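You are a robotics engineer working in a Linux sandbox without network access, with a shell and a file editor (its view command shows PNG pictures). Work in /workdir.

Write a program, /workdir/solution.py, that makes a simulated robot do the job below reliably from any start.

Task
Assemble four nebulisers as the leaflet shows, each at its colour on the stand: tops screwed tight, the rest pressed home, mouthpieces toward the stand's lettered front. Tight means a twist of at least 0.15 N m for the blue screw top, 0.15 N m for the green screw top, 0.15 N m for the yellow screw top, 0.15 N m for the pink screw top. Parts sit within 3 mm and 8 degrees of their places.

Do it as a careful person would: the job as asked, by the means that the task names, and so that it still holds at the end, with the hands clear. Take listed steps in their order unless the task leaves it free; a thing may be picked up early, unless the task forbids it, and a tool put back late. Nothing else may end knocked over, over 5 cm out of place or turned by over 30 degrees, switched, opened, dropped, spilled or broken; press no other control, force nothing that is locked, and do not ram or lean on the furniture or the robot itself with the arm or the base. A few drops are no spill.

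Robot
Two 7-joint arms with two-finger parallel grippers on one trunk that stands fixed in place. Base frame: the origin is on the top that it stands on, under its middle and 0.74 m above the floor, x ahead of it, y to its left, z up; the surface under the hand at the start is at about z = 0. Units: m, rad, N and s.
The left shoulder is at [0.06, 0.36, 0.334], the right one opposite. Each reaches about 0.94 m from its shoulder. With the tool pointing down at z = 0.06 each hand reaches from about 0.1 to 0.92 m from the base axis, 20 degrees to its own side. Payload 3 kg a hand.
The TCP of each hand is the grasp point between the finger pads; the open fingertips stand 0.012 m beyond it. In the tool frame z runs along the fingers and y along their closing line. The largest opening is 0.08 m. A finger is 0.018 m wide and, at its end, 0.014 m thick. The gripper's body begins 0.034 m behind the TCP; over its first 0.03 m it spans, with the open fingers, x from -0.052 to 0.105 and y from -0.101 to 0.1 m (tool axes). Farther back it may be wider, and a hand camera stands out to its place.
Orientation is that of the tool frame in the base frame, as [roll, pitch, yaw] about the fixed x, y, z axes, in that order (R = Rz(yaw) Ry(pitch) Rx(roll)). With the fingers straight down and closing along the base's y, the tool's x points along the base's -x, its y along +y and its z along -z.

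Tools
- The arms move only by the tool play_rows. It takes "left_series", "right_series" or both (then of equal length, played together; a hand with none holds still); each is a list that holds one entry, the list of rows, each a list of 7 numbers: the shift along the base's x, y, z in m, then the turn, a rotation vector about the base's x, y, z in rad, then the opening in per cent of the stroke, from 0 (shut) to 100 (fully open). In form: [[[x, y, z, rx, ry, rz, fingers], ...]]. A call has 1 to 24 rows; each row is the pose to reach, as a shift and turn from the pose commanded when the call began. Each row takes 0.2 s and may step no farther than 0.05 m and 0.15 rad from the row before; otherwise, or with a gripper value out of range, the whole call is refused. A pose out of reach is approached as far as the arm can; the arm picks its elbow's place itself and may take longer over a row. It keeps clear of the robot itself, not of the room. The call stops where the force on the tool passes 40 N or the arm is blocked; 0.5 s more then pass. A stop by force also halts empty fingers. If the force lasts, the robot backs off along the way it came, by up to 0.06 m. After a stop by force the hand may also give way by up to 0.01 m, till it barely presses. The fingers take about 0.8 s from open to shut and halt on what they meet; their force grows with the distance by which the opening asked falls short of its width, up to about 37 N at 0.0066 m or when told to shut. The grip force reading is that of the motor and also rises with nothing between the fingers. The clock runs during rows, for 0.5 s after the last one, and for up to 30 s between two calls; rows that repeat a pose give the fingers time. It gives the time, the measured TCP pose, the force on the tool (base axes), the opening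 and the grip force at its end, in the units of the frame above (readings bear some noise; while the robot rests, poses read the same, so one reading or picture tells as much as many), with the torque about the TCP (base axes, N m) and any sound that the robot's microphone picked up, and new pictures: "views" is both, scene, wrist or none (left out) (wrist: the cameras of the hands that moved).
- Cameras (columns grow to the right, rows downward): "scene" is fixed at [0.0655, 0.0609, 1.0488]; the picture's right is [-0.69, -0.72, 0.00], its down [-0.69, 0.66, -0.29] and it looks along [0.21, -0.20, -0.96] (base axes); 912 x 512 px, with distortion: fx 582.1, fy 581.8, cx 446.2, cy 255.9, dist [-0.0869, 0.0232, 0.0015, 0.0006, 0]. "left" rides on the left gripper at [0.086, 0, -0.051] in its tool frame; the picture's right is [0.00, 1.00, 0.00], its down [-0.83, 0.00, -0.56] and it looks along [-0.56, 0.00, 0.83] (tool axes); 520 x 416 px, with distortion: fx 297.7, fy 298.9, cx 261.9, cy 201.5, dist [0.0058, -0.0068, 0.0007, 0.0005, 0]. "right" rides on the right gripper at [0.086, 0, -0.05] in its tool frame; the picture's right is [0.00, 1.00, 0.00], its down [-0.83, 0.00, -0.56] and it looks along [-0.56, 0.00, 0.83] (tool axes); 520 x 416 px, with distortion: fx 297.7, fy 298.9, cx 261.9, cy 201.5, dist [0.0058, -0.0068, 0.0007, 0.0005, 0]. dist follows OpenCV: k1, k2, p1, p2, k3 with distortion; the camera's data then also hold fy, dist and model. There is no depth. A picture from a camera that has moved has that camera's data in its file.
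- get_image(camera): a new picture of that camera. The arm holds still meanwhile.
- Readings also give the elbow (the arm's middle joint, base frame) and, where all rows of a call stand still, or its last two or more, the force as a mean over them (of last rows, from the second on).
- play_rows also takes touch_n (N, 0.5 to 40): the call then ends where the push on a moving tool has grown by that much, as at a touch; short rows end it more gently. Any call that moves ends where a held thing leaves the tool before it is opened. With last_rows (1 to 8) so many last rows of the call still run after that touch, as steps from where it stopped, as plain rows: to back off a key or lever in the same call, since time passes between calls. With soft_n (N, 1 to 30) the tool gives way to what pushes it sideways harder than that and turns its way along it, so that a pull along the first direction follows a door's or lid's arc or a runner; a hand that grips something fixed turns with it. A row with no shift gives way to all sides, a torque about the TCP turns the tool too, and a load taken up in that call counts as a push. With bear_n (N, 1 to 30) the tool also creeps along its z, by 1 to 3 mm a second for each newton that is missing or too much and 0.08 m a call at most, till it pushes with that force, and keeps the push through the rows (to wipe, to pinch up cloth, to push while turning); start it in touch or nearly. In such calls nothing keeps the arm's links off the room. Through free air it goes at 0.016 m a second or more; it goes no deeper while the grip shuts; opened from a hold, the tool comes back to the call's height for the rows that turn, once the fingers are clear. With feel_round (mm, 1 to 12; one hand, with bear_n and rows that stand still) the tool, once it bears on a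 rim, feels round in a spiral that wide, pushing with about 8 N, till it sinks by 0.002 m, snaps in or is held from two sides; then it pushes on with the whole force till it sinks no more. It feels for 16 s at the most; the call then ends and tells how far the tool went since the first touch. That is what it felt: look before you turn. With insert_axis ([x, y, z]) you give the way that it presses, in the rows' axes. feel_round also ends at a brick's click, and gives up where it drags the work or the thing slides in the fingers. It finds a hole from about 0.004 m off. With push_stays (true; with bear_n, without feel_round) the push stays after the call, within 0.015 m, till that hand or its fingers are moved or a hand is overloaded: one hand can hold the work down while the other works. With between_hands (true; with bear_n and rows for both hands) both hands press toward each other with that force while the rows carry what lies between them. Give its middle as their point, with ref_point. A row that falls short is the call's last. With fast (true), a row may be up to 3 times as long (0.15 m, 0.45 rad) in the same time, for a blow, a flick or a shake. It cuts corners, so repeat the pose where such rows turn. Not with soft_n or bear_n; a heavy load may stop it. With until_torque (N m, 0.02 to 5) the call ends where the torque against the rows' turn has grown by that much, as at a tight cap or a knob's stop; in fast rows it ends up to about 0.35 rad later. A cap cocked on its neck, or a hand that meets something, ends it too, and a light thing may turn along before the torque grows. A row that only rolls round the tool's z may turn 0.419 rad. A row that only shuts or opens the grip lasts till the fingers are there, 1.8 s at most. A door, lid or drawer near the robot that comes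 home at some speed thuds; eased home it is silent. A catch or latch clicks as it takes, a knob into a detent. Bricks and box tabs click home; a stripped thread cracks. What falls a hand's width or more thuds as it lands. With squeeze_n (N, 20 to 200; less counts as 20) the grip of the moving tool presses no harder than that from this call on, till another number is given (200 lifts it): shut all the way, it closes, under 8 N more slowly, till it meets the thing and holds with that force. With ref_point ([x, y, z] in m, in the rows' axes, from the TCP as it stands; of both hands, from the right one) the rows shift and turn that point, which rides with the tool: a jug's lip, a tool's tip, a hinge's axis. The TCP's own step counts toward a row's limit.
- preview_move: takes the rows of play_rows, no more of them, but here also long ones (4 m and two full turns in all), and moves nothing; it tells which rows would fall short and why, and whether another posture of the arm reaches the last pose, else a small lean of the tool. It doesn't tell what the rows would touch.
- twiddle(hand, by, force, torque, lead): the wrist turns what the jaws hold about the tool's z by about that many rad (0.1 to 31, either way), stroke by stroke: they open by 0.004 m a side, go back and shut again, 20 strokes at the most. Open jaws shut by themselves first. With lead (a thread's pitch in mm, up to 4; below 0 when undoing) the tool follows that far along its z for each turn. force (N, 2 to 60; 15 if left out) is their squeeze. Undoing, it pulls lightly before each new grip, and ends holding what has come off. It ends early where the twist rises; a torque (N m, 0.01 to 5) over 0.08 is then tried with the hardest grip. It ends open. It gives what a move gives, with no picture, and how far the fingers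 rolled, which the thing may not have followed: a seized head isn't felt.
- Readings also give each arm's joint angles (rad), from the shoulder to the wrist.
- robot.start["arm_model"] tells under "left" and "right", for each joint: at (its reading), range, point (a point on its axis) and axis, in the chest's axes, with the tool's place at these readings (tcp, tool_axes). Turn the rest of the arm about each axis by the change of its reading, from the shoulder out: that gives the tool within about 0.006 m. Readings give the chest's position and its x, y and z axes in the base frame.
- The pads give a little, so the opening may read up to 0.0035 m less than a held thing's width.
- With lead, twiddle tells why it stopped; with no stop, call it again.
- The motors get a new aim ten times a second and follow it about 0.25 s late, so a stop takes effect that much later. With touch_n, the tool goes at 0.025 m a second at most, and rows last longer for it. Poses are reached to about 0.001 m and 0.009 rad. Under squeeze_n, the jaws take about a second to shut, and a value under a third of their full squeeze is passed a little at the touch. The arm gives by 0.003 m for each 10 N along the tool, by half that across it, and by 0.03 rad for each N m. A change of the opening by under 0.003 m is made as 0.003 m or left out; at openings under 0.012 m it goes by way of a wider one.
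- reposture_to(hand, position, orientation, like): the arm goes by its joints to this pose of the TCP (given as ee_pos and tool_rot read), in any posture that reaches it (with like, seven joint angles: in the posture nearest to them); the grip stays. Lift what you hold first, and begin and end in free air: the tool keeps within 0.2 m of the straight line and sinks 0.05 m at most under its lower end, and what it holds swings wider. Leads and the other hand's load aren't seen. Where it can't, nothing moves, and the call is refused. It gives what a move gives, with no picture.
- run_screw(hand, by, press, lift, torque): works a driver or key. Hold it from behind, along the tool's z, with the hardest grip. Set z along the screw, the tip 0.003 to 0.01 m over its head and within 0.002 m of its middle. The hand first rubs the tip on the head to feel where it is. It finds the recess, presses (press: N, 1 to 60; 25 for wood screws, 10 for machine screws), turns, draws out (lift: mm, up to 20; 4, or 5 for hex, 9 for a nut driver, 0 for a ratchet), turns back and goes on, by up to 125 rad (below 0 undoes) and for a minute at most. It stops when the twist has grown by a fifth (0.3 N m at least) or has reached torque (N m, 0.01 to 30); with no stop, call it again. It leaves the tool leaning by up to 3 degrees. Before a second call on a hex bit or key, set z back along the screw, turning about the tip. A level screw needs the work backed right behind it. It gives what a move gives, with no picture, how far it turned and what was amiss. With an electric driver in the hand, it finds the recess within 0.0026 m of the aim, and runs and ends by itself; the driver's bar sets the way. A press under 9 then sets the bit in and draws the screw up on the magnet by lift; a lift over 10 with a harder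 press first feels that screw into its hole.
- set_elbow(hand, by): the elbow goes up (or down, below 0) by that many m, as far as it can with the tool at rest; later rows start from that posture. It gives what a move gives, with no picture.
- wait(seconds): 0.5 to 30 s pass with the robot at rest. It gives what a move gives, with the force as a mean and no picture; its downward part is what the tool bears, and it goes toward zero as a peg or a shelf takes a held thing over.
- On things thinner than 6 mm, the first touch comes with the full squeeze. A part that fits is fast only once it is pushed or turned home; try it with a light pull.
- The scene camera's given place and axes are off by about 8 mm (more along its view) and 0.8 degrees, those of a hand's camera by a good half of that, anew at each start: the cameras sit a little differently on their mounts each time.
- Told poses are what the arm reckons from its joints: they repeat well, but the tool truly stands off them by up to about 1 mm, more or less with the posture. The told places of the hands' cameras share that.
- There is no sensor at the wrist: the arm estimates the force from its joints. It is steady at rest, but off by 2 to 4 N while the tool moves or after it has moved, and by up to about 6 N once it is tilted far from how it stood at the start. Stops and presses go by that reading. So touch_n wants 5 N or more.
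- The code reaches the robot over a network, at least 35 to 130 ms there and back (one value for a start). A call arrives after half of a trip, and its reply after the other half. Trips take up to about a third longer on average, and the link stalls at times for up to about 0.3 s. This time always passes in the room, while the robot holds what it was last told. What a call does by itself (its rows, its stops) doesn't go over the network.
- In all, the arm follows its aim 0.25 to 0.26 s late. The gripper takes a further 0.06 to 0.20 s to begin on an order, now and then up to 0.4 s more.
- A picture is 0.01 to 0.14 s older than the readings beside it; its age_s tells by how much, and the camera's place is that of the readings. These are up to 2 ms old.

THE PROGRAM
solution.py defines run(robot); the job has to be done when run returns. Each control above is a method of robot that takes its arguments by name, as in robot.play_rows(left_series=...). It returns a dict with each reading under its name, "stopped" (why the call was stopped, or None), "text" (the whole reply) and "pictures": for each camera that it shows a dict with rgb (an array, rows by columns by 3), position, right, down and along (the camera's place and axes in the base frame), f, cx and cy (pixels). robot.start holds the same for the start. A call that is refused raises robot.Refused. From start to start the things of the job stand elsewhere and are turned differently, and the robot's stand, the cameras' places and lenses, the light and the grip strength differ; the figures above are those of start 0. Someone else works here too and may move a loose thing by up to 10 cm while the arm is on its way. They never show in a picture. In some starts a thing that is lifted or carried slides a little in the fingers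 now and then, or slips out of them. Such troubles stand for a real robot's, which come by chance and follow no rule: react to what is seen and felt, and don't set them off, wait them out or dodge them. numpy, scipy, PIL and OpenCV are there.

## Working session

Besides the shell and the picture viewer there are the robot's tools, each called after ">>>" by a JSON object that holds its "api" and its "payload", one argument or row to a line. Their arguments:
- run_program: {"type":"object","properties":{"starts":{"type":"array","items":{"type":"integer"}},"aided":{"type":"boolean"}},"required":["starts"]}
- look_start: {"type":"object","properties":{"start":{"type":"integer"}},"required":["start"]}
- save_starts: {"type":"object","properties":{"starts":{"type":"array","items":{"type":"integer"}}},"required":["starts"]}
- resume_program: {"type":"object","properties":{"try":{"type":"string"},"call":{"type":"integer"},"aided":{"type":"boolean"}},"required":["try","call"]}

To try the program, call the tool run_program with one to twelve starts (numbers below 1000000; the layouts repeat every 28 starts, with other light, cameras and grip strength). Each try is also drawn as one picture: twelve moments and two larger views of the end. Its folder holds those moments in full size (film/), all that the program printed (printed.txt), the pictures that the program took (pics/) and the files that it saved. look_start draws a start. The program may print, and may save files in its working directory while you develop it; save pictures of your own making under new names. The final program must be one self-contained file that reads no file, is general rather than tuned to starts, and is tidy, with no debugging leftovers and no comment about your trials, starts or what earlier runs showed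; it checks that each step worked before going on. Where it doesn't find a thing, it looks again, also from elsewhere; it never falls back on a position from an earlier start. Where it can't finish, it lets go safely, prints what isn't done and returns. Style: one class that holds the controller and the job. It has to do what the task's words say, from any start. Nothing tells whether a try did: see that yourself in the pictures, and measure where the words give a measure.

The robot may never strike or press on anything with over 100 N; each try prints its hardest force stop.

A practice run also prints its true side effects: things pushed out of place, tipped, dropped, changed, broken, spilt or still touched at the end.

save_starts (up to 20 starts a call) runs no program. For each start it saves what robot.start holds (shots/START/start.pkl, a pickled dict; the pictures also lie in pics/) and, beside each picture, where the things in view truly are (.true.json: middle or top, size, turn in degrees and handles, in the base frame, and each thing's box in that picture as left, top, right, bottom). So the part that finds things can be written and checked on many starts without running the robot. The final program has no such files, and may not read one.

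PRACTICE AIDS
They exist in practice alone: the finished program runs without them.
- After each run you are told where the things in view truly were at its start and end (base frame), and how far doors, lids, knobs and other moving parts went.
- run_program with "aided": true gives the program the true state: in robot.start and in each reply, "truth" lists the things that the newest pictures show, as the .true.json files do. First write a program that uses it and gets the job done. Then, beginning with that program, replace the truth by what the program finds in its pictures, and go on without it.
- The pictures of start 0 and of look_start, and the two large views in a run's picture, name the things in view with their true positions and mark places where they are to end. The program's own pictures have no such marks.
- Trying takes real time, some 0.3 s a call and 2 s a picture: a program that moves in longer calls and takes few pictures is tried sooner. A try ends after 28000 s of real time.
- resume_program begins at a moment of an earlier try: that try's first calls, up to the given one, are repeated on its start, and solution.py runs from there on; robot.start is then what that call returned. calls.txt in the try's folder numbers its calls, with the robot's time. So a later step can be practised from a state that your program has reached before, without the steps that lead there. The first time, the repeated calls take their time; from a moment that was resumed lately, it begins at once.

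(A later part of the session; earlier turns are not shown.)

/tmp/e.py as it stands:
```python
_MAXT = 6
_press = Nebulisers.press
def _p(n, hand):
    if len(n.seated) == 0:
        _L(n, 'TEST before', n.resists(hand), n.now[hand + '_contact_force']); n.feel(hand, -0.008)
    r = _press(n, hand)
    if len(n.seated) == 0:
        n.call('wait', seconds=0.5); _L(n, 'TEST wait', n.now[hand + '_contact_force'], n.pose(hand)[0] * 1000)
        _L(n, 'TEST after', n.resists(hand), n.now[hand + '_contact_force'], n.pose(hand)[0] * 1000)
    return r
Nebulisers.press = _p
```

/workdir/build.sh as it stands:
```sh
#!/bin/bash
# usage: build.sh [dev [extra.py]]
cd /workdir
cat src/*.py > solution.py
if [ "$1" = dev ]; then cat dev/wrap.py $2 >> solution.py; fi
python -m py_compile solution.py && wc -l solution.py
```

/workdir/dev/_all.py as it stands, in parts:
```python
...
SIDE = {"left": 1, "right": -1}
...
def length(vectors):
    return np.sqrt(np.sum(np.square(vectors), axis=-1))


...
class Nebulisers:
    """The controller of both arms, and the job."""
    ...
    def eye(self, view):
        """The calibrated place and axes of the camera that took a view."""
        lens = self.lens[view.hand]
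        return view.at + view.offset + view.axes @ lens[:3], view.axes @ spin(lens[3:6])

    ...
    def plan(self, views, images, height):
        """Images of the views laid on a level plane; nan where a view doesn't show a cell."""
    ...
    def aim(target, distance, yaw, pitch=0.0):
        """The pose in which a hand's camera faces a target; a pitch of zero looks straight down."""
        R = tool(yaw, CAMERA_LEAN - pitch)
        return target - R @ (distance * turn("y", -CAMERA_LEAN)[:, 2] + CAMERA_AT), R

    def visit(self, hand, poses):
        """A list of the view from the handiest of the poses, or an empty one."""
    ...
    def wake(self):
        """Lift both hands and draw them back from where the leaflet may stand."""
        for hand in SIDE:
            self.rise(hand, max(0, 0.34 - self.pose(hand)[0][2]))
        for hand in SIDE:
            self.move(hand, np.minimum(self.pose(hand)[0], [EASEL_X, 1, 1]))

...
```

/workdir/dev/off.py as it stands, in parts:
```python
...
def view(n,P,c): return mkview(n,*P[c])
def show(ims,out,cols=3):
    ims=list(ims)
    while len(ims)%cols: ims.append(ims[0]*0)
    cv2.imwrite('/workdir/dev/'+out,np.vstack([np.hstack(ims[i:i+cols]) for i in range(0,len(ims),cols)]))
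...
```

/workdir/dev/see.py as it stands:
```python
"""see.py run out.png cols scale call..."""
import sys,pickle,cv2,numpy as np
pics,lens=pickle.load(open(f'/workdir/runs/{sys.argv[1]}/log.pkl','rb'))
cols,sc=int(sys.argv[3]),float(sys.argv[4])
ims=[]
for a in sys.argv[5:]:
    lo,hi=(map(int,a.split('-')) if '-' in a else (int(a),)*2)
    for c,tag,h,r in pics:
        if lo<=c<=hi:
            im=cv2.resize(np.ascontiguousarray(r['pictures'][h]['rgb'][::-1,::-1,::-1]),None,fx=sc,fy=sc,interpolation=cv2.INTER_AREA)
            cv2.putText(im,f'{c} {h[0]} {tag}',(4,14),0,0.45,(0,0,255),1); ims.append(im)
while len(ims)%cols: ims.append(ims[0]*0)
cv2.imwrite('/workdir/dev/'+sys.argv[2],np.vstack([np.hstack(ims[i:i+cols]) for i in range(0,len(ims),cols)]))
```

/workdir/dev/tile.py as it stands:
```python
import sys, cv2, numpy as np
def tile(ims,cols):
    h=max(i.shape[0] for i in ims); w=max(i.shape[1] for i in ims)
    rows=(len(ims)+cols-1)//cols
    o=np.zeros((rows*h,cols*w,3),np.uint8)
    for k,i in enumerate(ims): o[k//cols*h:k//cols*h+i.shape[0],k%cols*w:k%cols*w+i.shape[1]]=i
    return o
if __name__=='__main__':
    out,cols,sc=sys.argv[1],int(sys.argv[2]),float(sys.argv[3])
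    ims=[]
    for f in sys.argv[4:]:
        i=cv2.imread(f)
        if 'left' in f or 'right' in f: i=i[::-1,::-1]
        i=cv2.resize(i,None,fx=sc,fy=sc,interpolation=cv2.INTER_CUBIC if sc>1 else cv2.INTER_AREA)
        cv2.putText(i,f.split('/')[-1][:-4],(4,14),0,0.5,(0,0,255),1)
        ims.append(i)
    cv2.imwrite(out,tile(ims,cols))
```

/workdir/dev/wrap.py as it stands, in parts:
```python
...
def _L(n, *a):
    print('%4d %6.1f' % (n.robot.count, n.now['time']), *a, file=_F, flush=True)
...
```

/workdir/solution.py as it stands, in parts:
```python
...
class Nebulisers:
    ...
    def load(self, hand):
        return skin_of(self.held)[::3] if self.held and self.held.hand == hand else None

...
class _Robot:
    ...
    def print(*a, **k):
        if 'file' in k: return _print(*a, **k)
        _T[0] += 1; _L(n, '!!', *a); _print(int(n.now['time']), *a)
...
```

View /workdir/runs/030_start0/film.png

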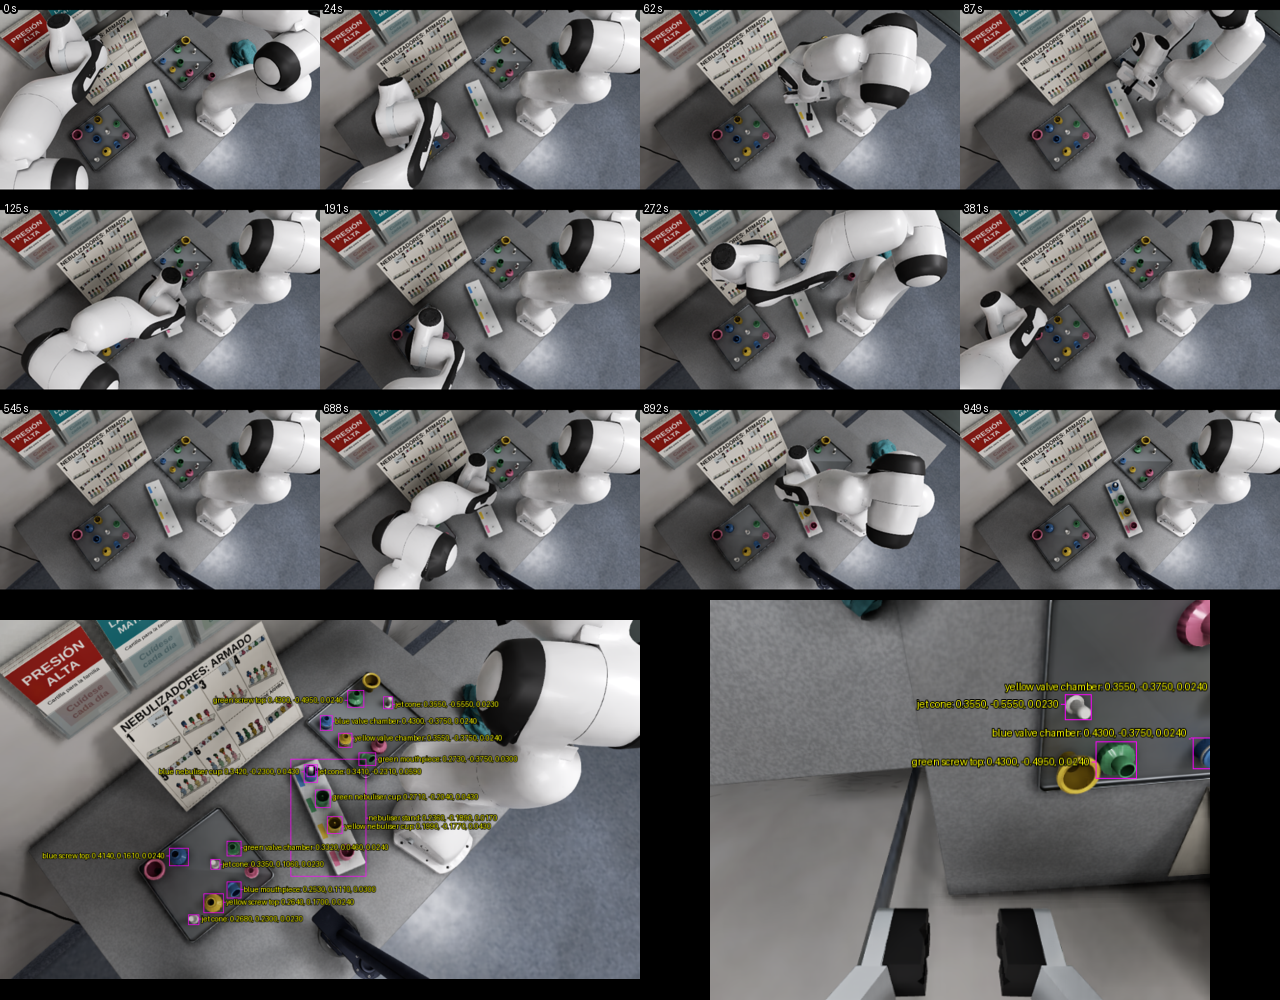

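```bash
cd /workdir; ls -l --time-style=full-iso runs/029_start7/calls.txt runs/030_start*/calls.txt runs/030_start0/solution.py /tmp/e.py | cut -c30-; python - <<'E'
import pickle,numpy as np
np.set_printoptions(precision=2,suppress=True)
for run in ('030_start0','030_start25'):
    pics,lens=pickle.load(open(f'/workdir/runs/{run}/log.pkl','rb'))
    print(run,[(c,np.round(r['left_ee_pos'],2).tolist()) for c,t,h,r in pics if h=='left' and r['left_ee_pos'][1]>0.35][:14])
E
sed -n 1,31p runs/030_start0/trace.txt | cut -c1-330 | grep -v "^ \[ "; sed -n 222,232p runs/030_start0/calls.txt | cut -c1-250
```

```text
9 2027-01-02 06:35:36.489864239 +0000 /tmp/e.py
5 1970-01-01 00:00:00.000000000 +0000 runs/029_start7/calls.txt
6 1970-01-01 00:00:00.000000000 +0000 runs/030_start0/calls.txt
4 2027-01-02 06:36:04.603478965 +0000 runs/030_start0/solution.py
6 1970-01-01 00:00:00.000000000 +0000 runs/030_start10/calls.txt
7 1970-01-01 00:00:00.000000000 +0000 runs/030_start13/calls.txt
8 1970-01-01 00:00:00.000000000 +0000 runs/030_start20/calls.txt
1 1970-01-01 00:00:00.000000000 +0000 runs/030_start25/calls.txt
9 1970-01-01 00:00:00.000000000 +0000 runs/030_start7/calls.txt
030_start0 [(15, [0.42, 0.47, 0.27]), (18, [0.26, 0.45, 0.27]), (215, [0.39, 0.57, 0.23]), (218, [0.19, 0.57, 0.23]), (242, [0.44, 0.39, 0.27]), (245, [0.26, 0.43, 0.27]), (290, [0.44, 0.39, 0.27]), (293, [0.26, 0.43, 0.27])]
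030_start25 [(35, [0.44, 0.39, 0.27]), (38, [0.26, 0.43, 0.27]), (107, [0.3, 0.38, 0.13]), (110, [0.22, 0.46, 0.13]), (237, [0.44, 0.39, 0.27]), (240, [0.26, 0.43, 0.27]), (385, [0.2, 0.41, 0.11]), (388, [0.22, 0.38, 0.06]), (469, [0.42, 0.39, 0.27]), (472, [0.26, 0.43, 0.27])]
  53       REFUSED reposture_to right [0.236, -0.233, 0.152] [-1.57, 0.32, 1.38, 2.88, -2.55, -0.46, -2.44] from [-0.89, -0.32, 1.46, 2.74, -2.47, -0.53, 1.6] it found no way there; nothing moved
  54       REFUSED reposture_to right [0.236, -0.233, 0.152] [-1.57, 0.32, 1.38, 2.88, -2.55, -0.46, -2.44] from [-1.13, 0.01, 1.33, 2.81, -2.52, -0.49, -0.41] it found no way there; nothing moved
  55       REFUSED reposture_to right [0.236, -0.233, 0.152] [-1.57, 0.32, 1.38, 2.88, -2.55, -0.46, -2.44] from [-1.32, 0.16, 1.32, 2.85, -2.52, -0.48, -1.44] it found no way there; nothing moved
  56       REFUSED reposture_to right [0.236, -0.233, 0.152] [-1.57, 0.32, 1.38, 2.88, -2.55, -0.46, -2.44] from [-1.44, 0.24, 1.34, 2.86, -2.54, -0.46, -1.94] it found no way there; nothing moved
  61       REFUSED reposture_to right [0.236, -0.233, 0.152] [-1.57, 0.32, 1.38, 2.88, -2.55, -0.46, -2.44] from [-1.1, 0.38, 1.34, 2.49, -2.7, -0.56, -1.87] it found no way there; nothing moved
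  66       REFUSED reposture_to right [0.236, -0.233, 0.152] [-1.57, 0.32, 1.38, 2.88, -2.55, -0.46, -2.44] from [-1.13, 0.37, 1.36, 2.49, -2.7, -0.56, -1.86] it found no way there; nothing moved
  92  129.4   doubts [[ 411.    99.2   23.2]
 102       other posture [0.12, -0.02, 0.38, 2.55, 0.07, 0.83, 0.15] [0.52, -0.02, -0.02, 2.55, 0.06, 0.83, 0.16]
 189  294.8   doubts [[ 418.6  220.4   26. ]
 221  352.1   doubts [[ 418.6  220.4   26. ]
222 381.4 s reposture_to
223 382.5 s wait
224 382.6 s get_image
225 385.3 s reposture_to
226 386.4 s wait
227 386.5 s get_image
228 390.5 s reposture_to
229 391.5 s wait
230 391.6 s get_image
231 393.4 s reposture_to
232 395.0 s play_rows
```

```bash
cd /workdir; python dev/see.py 030_start0 a.png 3 0.9 15 215 218 224 227 230; ls -l --time-style=full-iso runs/030_start10/ runs/030_start10/pics | sed -n '1,14p;$p' | cut -c25-
```

```text
     35156 1970-01-01 00:00:00.000000000 +0000 calls.txt
      4096 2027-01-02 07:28:21.017997713 +0000 film
   1505779 1970-01-01 00:00:00.000000000 +0000 film.png
      9034 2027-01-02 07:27:26.165485798 +0000 held.pkl
 229170062 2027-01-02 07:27:26.161995400 +0000 log.pkl
     28672 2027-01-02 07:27:20.928784323 +0000 pics
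       365 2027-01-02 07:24:14.033987296 +0000 printed.txt
     86604 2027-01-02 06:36:03.103028102 +0000 solution.py
    933379 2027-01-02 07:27:26.164540958 +0000 states.pkl
     50715 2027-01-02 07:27:26.093995397 +0000 trace.txt


 290195 1970-01-01 00:00:00.000000000 +0000 996_right.png
```

View /workdir/dev/a.png

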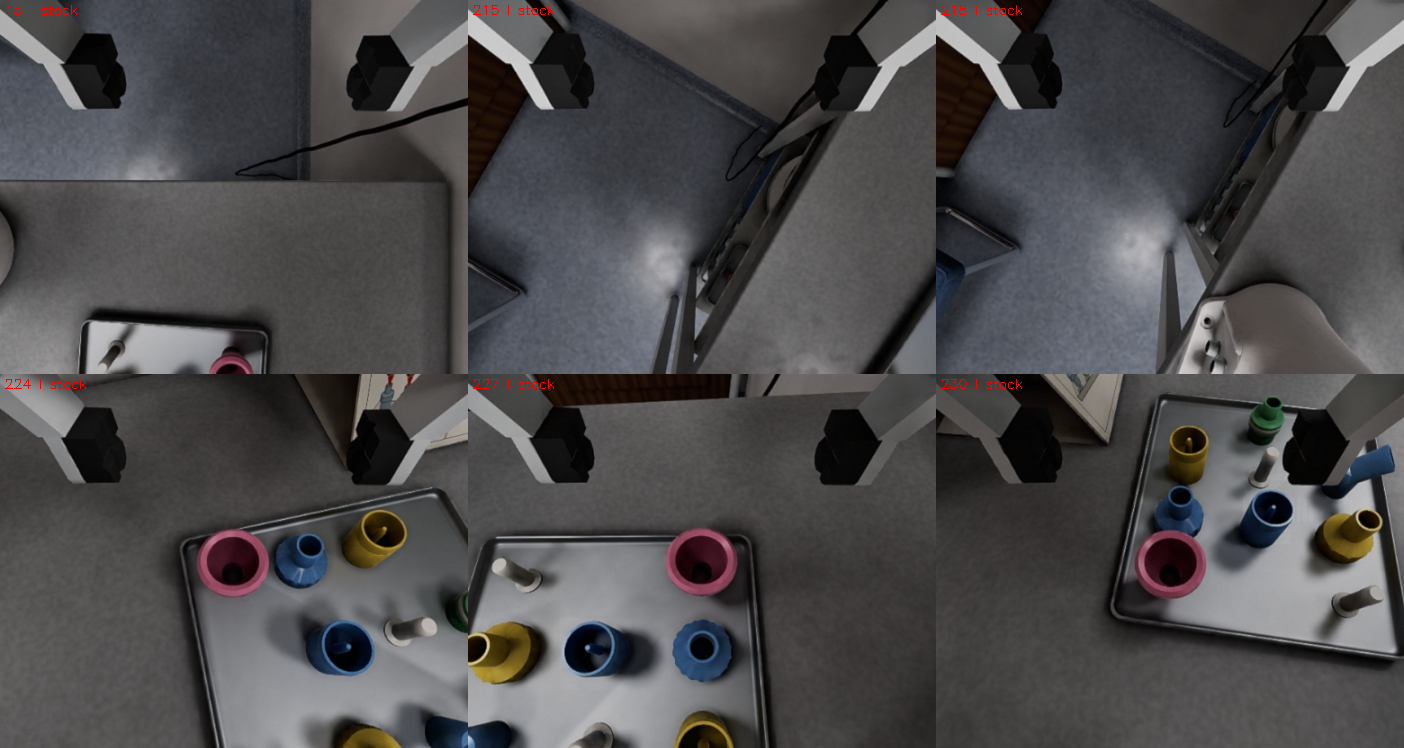

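```bash
cd /workdir; cat > /tmp/e.py <<'E'
def _probe(n):
    n.wake()
    for hand in SIDE:
        s=SIDE[hand]
        for at,tg in (((0.2,0.55,0.5),(0.6,0.5,0.3)),((0.22,0.25,0.5),(0.6,0.45,0.3)),((0.22,0.2,0.5),(0.6,0.0,0.35)),((0.25,0.55,0.5),(0.45,0.95,0.25)),((0.3,0.68,0.45),(0.6,0.45,0.3))):
            at,tg=np.array(at)*[1,s,1],np.array(tg)*[1,s,1]; d=tg-at
            ok=n.visit(hand,[n.aim(tg,length(d),np.arctan2(d[1],d[0]),np.arccos(-d[2]/length(d))-by) for by in (0,0.1)])
            _L(n,hand,at*1000,len(ok))
Nebulisers.work=_probe
E
./build.sh dev /tmp/e.py
```

```text
1646 solution.py
```

>>> {"api": "run_program", "payload": {
  "starts": [0],
  "aided": true
}}

```text
start 0: the program ran to its end; ended at 47 s after 37 calls; force stops 0; side effects: none; picture: runs/031_start0/film.png
truly, at the start (base frame, m): nebuliser stand middle [0.236, -0.189, 0.017], turned 159.0 degrees; jet cone middle [0.28, -0.495, 0.023], turned -90.0 degrees; jet cone middle [0.268, 0.23, 0.023], turned -93.0 degrees; jet cone middle [0.355, -0.555, 0.023], turned -90.0 degrees; jet cone middle [0.335, 0.106, 0.023], turned -93.0 degrees; blue nebuliser cup middle [0.339, 0.166, 0.025], turned -93.0 degrees; blue screw top middle [0.414, 0.161, 0.024], turned -93.0 degrees; blue valve chamber middle [0.43, -0.375, 0.024], turned -90.0 degrees; blue mouthpiece middle [0.253, 0.111, 0.03], turned -93.0 degrees; green nebuliser cup middle [0.355, -0.435, 0.025], turned -90.0 degrees; green screw top middle [0.43, -0.495, 0.024], turned -90.0 degrees; green valve chamber middle [0.332, 0.046, 0.024], turned -93.0 degrees; green mouthpiece middle [0.273, -0.375, 0.03], turned -90.0 degrees; yellow nebuliser cup middle [0.41, 0.101, 0.025], turned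 -93.0 degrees; yellow screw top middle [0.264, 0.17, 0.024], turned -93.0 degrees; yellow valve chamber middle [0.355, -0.375, 0.024], turned -90.0 degrees
truly, at the end (base frame, m): nebuliser stand middle [0.236, -0.189, 0.017], turned 159.0 degrees; jet cone middle [0.28, -0.495, 0.023], turned -90.0 degrees; jet cone middle [0.268, 0.23, 0.023], turned -93.0 degrees; jet cone middle [0.355, -0.555, 0.023], turned -90.0 degrees; jet cone middle [0.335, 0.106, 0.023], turned -93.0 degrees; blue nebuliser cup middle [0.339, 0.166, 0.025], turned -93.0 degrees; blue screw top middle [0.414, 0.161, 0.024], turned -93.0 degrees; blue valve chamber middle [0.43, -0.375, 0.024], turned -90.0 degrees; blue mouthpiece middle [0.253, 0.111, 0.03], turned -93.0 degrees; green nebuliser cup middle [0.355, -0.435, 0.025], turned -90.0 degrees; green screw top middle [0.43, -0.495, 0.024], turned -90.0 degrees; green valve chamber middle [0.332, 0.046, 0.024], turned -93.0 degrees; green mouthpiece middle [0.273, -0.375, 0.03], turned -90.0 degrees; yellow nebuliser cup middle [0.41, 0.101, 0.025], turned -93.0 degrees; yellow screw top middle [0.264, 0.17, 0.024], turned -93.0 degrees; yellow valve chamber middle [0.355, -0.375, 0.024], turned -90.0 degrees
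```

```bash
cd /workdir; cut -c1-120 runs/031_start0/trace.txt; python dev/see.py 031_start0 a.png 3 1 0-200
```

```text
   8   10.9 left [200. 550. 500.] 1
  11   14.8 left [220. 250. 500.] 1
  14   17.5 left [220. 200. 500.] 1
  17   21.4 left [250. 550. 500.] 1
  20   26.0 left [300. 680. 450.] 1
  25   31.8 right [ 200. -550.  500.] 1
  28   35.7 right [ 220. -250.  500.] 1
  31   38.4 right [ 220. -200.  500.] 1
  34   42.1 right [ 250. -550.  500.] 1
  37   46.6 right [ 300. -680.  450.] 1
```

View /workdir/dev/a.png

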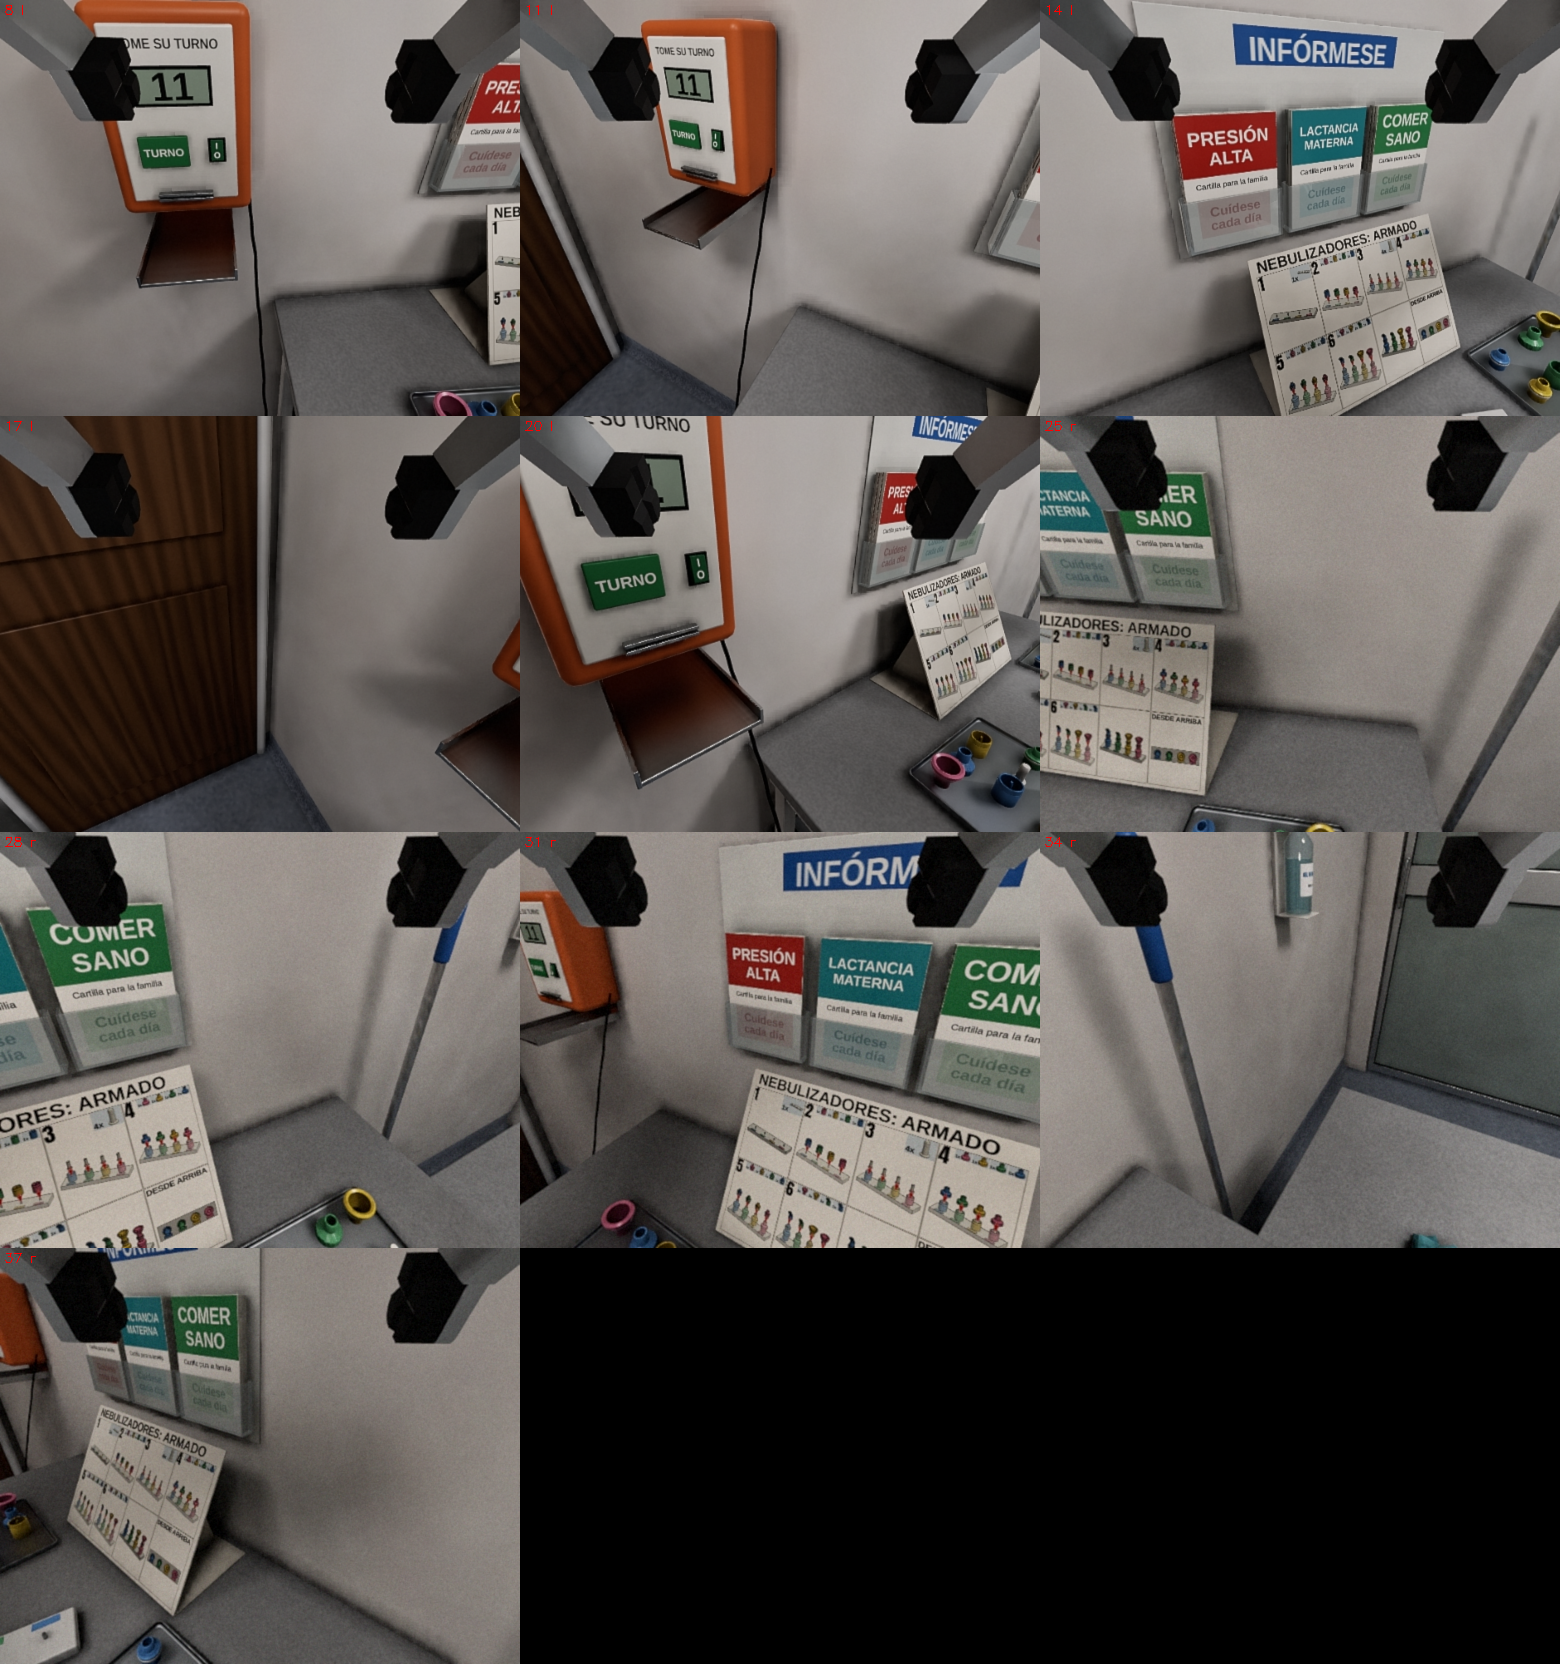

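```bash
cd /workdir; cat > /tmp/t6.py <<'E'
exec(open('/workdir/dev/off.py').read())
n,P=load('031_start0'); n.lens=pickle.load(open('/workdir/runs/030_start0/log.pkl','rb'))[1]
def tri(name,*obs):
    A=np.zeros((3,3));b=np.zeros(3);L=[]
    for c,u,v in obs:
        w=view(n,P,c); at,ax=n.eye(w); d=ax@np.append((np.array([519-u,415-v])-w.middle)/w.focus,1); d/=length(d)
        M=np.eye(3)-np.outer(d,d); A+=M; b+=M@at; L.append((M,at))
    x=np.linalg.solve(A,b); print(name,x*1000,[round(1000*float(length(M@(x-at))),1) for M,at in L])
tri('tray L',(8,137,286),(11,122,228),(20,118,369))
tri('tray R',(8,238,279),(11,181,246),(20,243,305))
tri('box bottom R front',(8,250,205),(11,232,195),(20,213,220))
tri('box top R front',(8,243,5),(11,222,24))
tri('button',(8,164,152),(11,165,133),(20,106,166))
tri('pocket',(14,143,256),(31,207,218))
tri('pocket R',(25,188,191),(28,186,214),(37,239,186))
tri('broom',(28,441,131),(34,122,150))
tri('table far L',(8,276,297),(11,283,305))
tri('table far R',(25,374,309),(28,336,264))
tri('leaflet top L',(14,207,261),(31,237,237))
tri('leaflet top R',(25,175,208),(28,191,233),(37,224,201))
tri('leaflet bottom R',(25,166,379),(37,174,365))
for s in (0,7,10,13,20,25):
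    m,_=load(f'030_start{s}',10**5); k=m.leaflet[m.leaflet[:,2]<0.001]; print(s,k[0,:2]*1000,k[-1,:2]*1000)
import json
for s in range(28):
    got={}
    for f in glob.glob(f'/workdir/shots/{s}/pics/*.true.json'):
        d=json.load(open(f))
        for q in (d if isinstance(d,list) else d.get('things',d.get('truth',[]))):
            if q['name'] in('blue valve chamber','green screw top') or 'eaflet' in q['name'] or 'card' in q['name']: got[q['name'][:7]]=q['centre'][:2]
    print(s,got,end=' | ')
E
python /tmp/t6.py
```

```text
tray L [509.98 661.01 265.68] [1.3, 1.9, 1.4]
tray R [512.   537.74 264.19] [1.7, 3.4, 1.9]
box bottom R front [617.33 510.03 310.02] [0.6, 3.7, 3.1]
box top R front [621.25 515.22 556.17] [1.6, 1.6]
button [597.94 619.64 405.43] [0.6, 2.0, 1.3]
pocket [685.67 163.29 271.47] [7.4, 7.4]
pocket R [ 674.   -356.84  283.7 ] [6.9, 4.1, 4.9]
broom [ 582.26 -822.82  381.71] [0.2, 0.2]
table far L [712.95 441.31  -2.22] [0.2, 0.2]
table far R [ 705.28 -744.25    1.9 ] [2.1, 2.1]
leaflet top L [649.43  70.1  262.68] [0.7, 0.7]
leaflet top R [ 637.77 -350.58  269.14] [1.8, 2.6, 1.5]
leaflet bottom R [ 492.15 -353.64   16.97] [3.0, 3.0]
0 [ 492. -365.] [492. 200.]
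7 [ 483. -281.] [483. 182.]
10 [ 483. -179.] [483. 281.]
13 [ 482.98 -128.  ] [493.14 197.  ]
20 [ 486. -179.] [486. 284.]
25 [432. -74.] [432. 257.]
0 {'blue va': [0.43, -0.375], 'green s': [0.43, -0.495]} | 1 {'blue va': [0.43, -0.175], 'green s': [0.43, -0.295]} | 2 {'blue va': [0.43, -0.175], 'green s': [0.43, -0.295]} | 3 {'blue va': [0.43, -0.275], 'green s': [0.43, -0.395]} | 4 {'blue va': [0.43, -0.175], 'green s': [0.43, -0.295]} | 5 {'blue va': [0.43, -0.275], 'green s': [0.43, -0.395]} | 6 {'blue va': [0.43, -0.275], 'green s': [0.43, -0.395]} | 7 {'blue va': [0.43, -0.275], 'green s': [0.43, -0.395]} | 8 {'blue va': [0.43, -0.175], 'green s': [0.43, -0.295]} | 9 {'blue va': [0.43, -0.175], 'green s': [0.43, -0.295]} | 10 {'blue va': [0.43, -0.175], 'green s': [0.43, -0.295]} | 11 {'blue va': [0.421, -0.227], 'green s': [0.422, -0.347]} | 12 {'blue va': [0.43, -0.175], 'green s': [0.43, -0.295]} | 13 {'blue va': [0.43, -0.275], 'green s': [0.43, -0.395]} | 14 {'blue va': [0.43, -0.275], 'green s': [0.43, -0.395]} | 15 {'blue va': [0.43, -0.275], 'green s': [0.43, -0.395]} | 16 {'blue va': [0.423, -0.237], 'green s': [0.421, -0.357]} | 17 {'blue va': [0.43, -0.275], 'green s': [0.43, -0.395]} | 18 {'blue va': [0.43, -0.275], 'green s': [0.43, -0.395]} | 19 {'blue va': [0.43, -0.175], 'green s': [0.43, -0.295]} | 20 {'blue va': [0.43, -0.175], 'green s': [0.43, -0.295]} | 21 {'blue va': [0.43, -0.175], 'green s': [0.43, -0.295]} | 22 {'blue va': [0.43, -0.175], 'green s': [0.43, -0.295]} | 23 {'blue va': [0.43, -0.175], 'green s': [0.43, -0.295]} | 24 {'blue va': [0.43, -0.225], 'green s': [0.43, -0.345]} | 25 {'blue va': [0.38, -0.275], 'green s': [0.38, -0.395]} | 26 {'blue va': [0.43, -0.225], 'green s': [0.43, -0.345]} | 27 {'blue va': [0.425, -0.138], 'green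 s': [0.425, -0.258]} | 
```

```bash
cd /workdir; cat > /tmp/t7.py <<'E'
exec(open('/workdir/dev/off.py').read())
ims=[]
for s in (0,7,10,13,20,25):
    n,P=load(f'030_start{s}',10**5)
    cs=sorted(P)[:10]; V=[view(n,P,c) for c in cs]; V=[view(n,P,c) for c in cs]
    pickle.dump((V,n.lens,n.stand),open(f'/tmp/sv{s}.pkl','wb'))
    cream=[(v.tint*np.exp(-0.66j)).real for v in V]
    L=n.plan(V,[c>0.035 for c in cream],0)
    a=np.nansum(L,0)/np.maximum(1,np.isfinite(L).sum(0))
    rgb=np.stack([np.nanmedian(n.plan(V,[v.rgb[...,k] for v in V],0),0) for k in (2,1,0)],-1)
    ims.append(np.nan_to_num(rgb)[::-1,::-1].astype(np.uint8)); ims.append(cv2.cvtColor((a*255).astype(np.uint8)[::-1,::-1],8))
show(ims,'a.png',4)
E
python /tmp/t7.py 2>&1 | grep -v -i "warn\|nanmed"
```

```text
(no output)
```

View /workdir/dev/a.png

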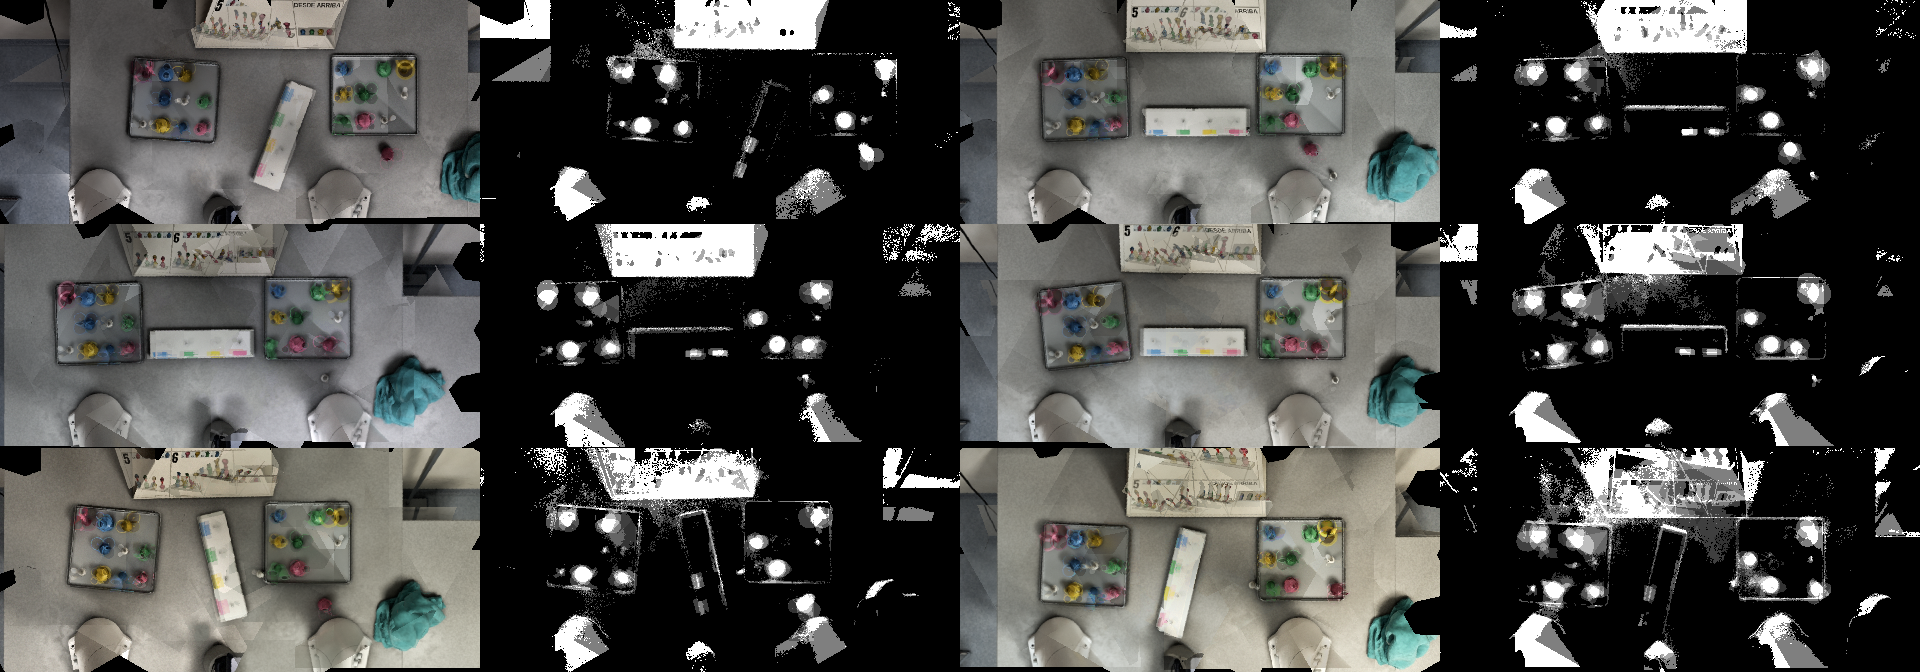

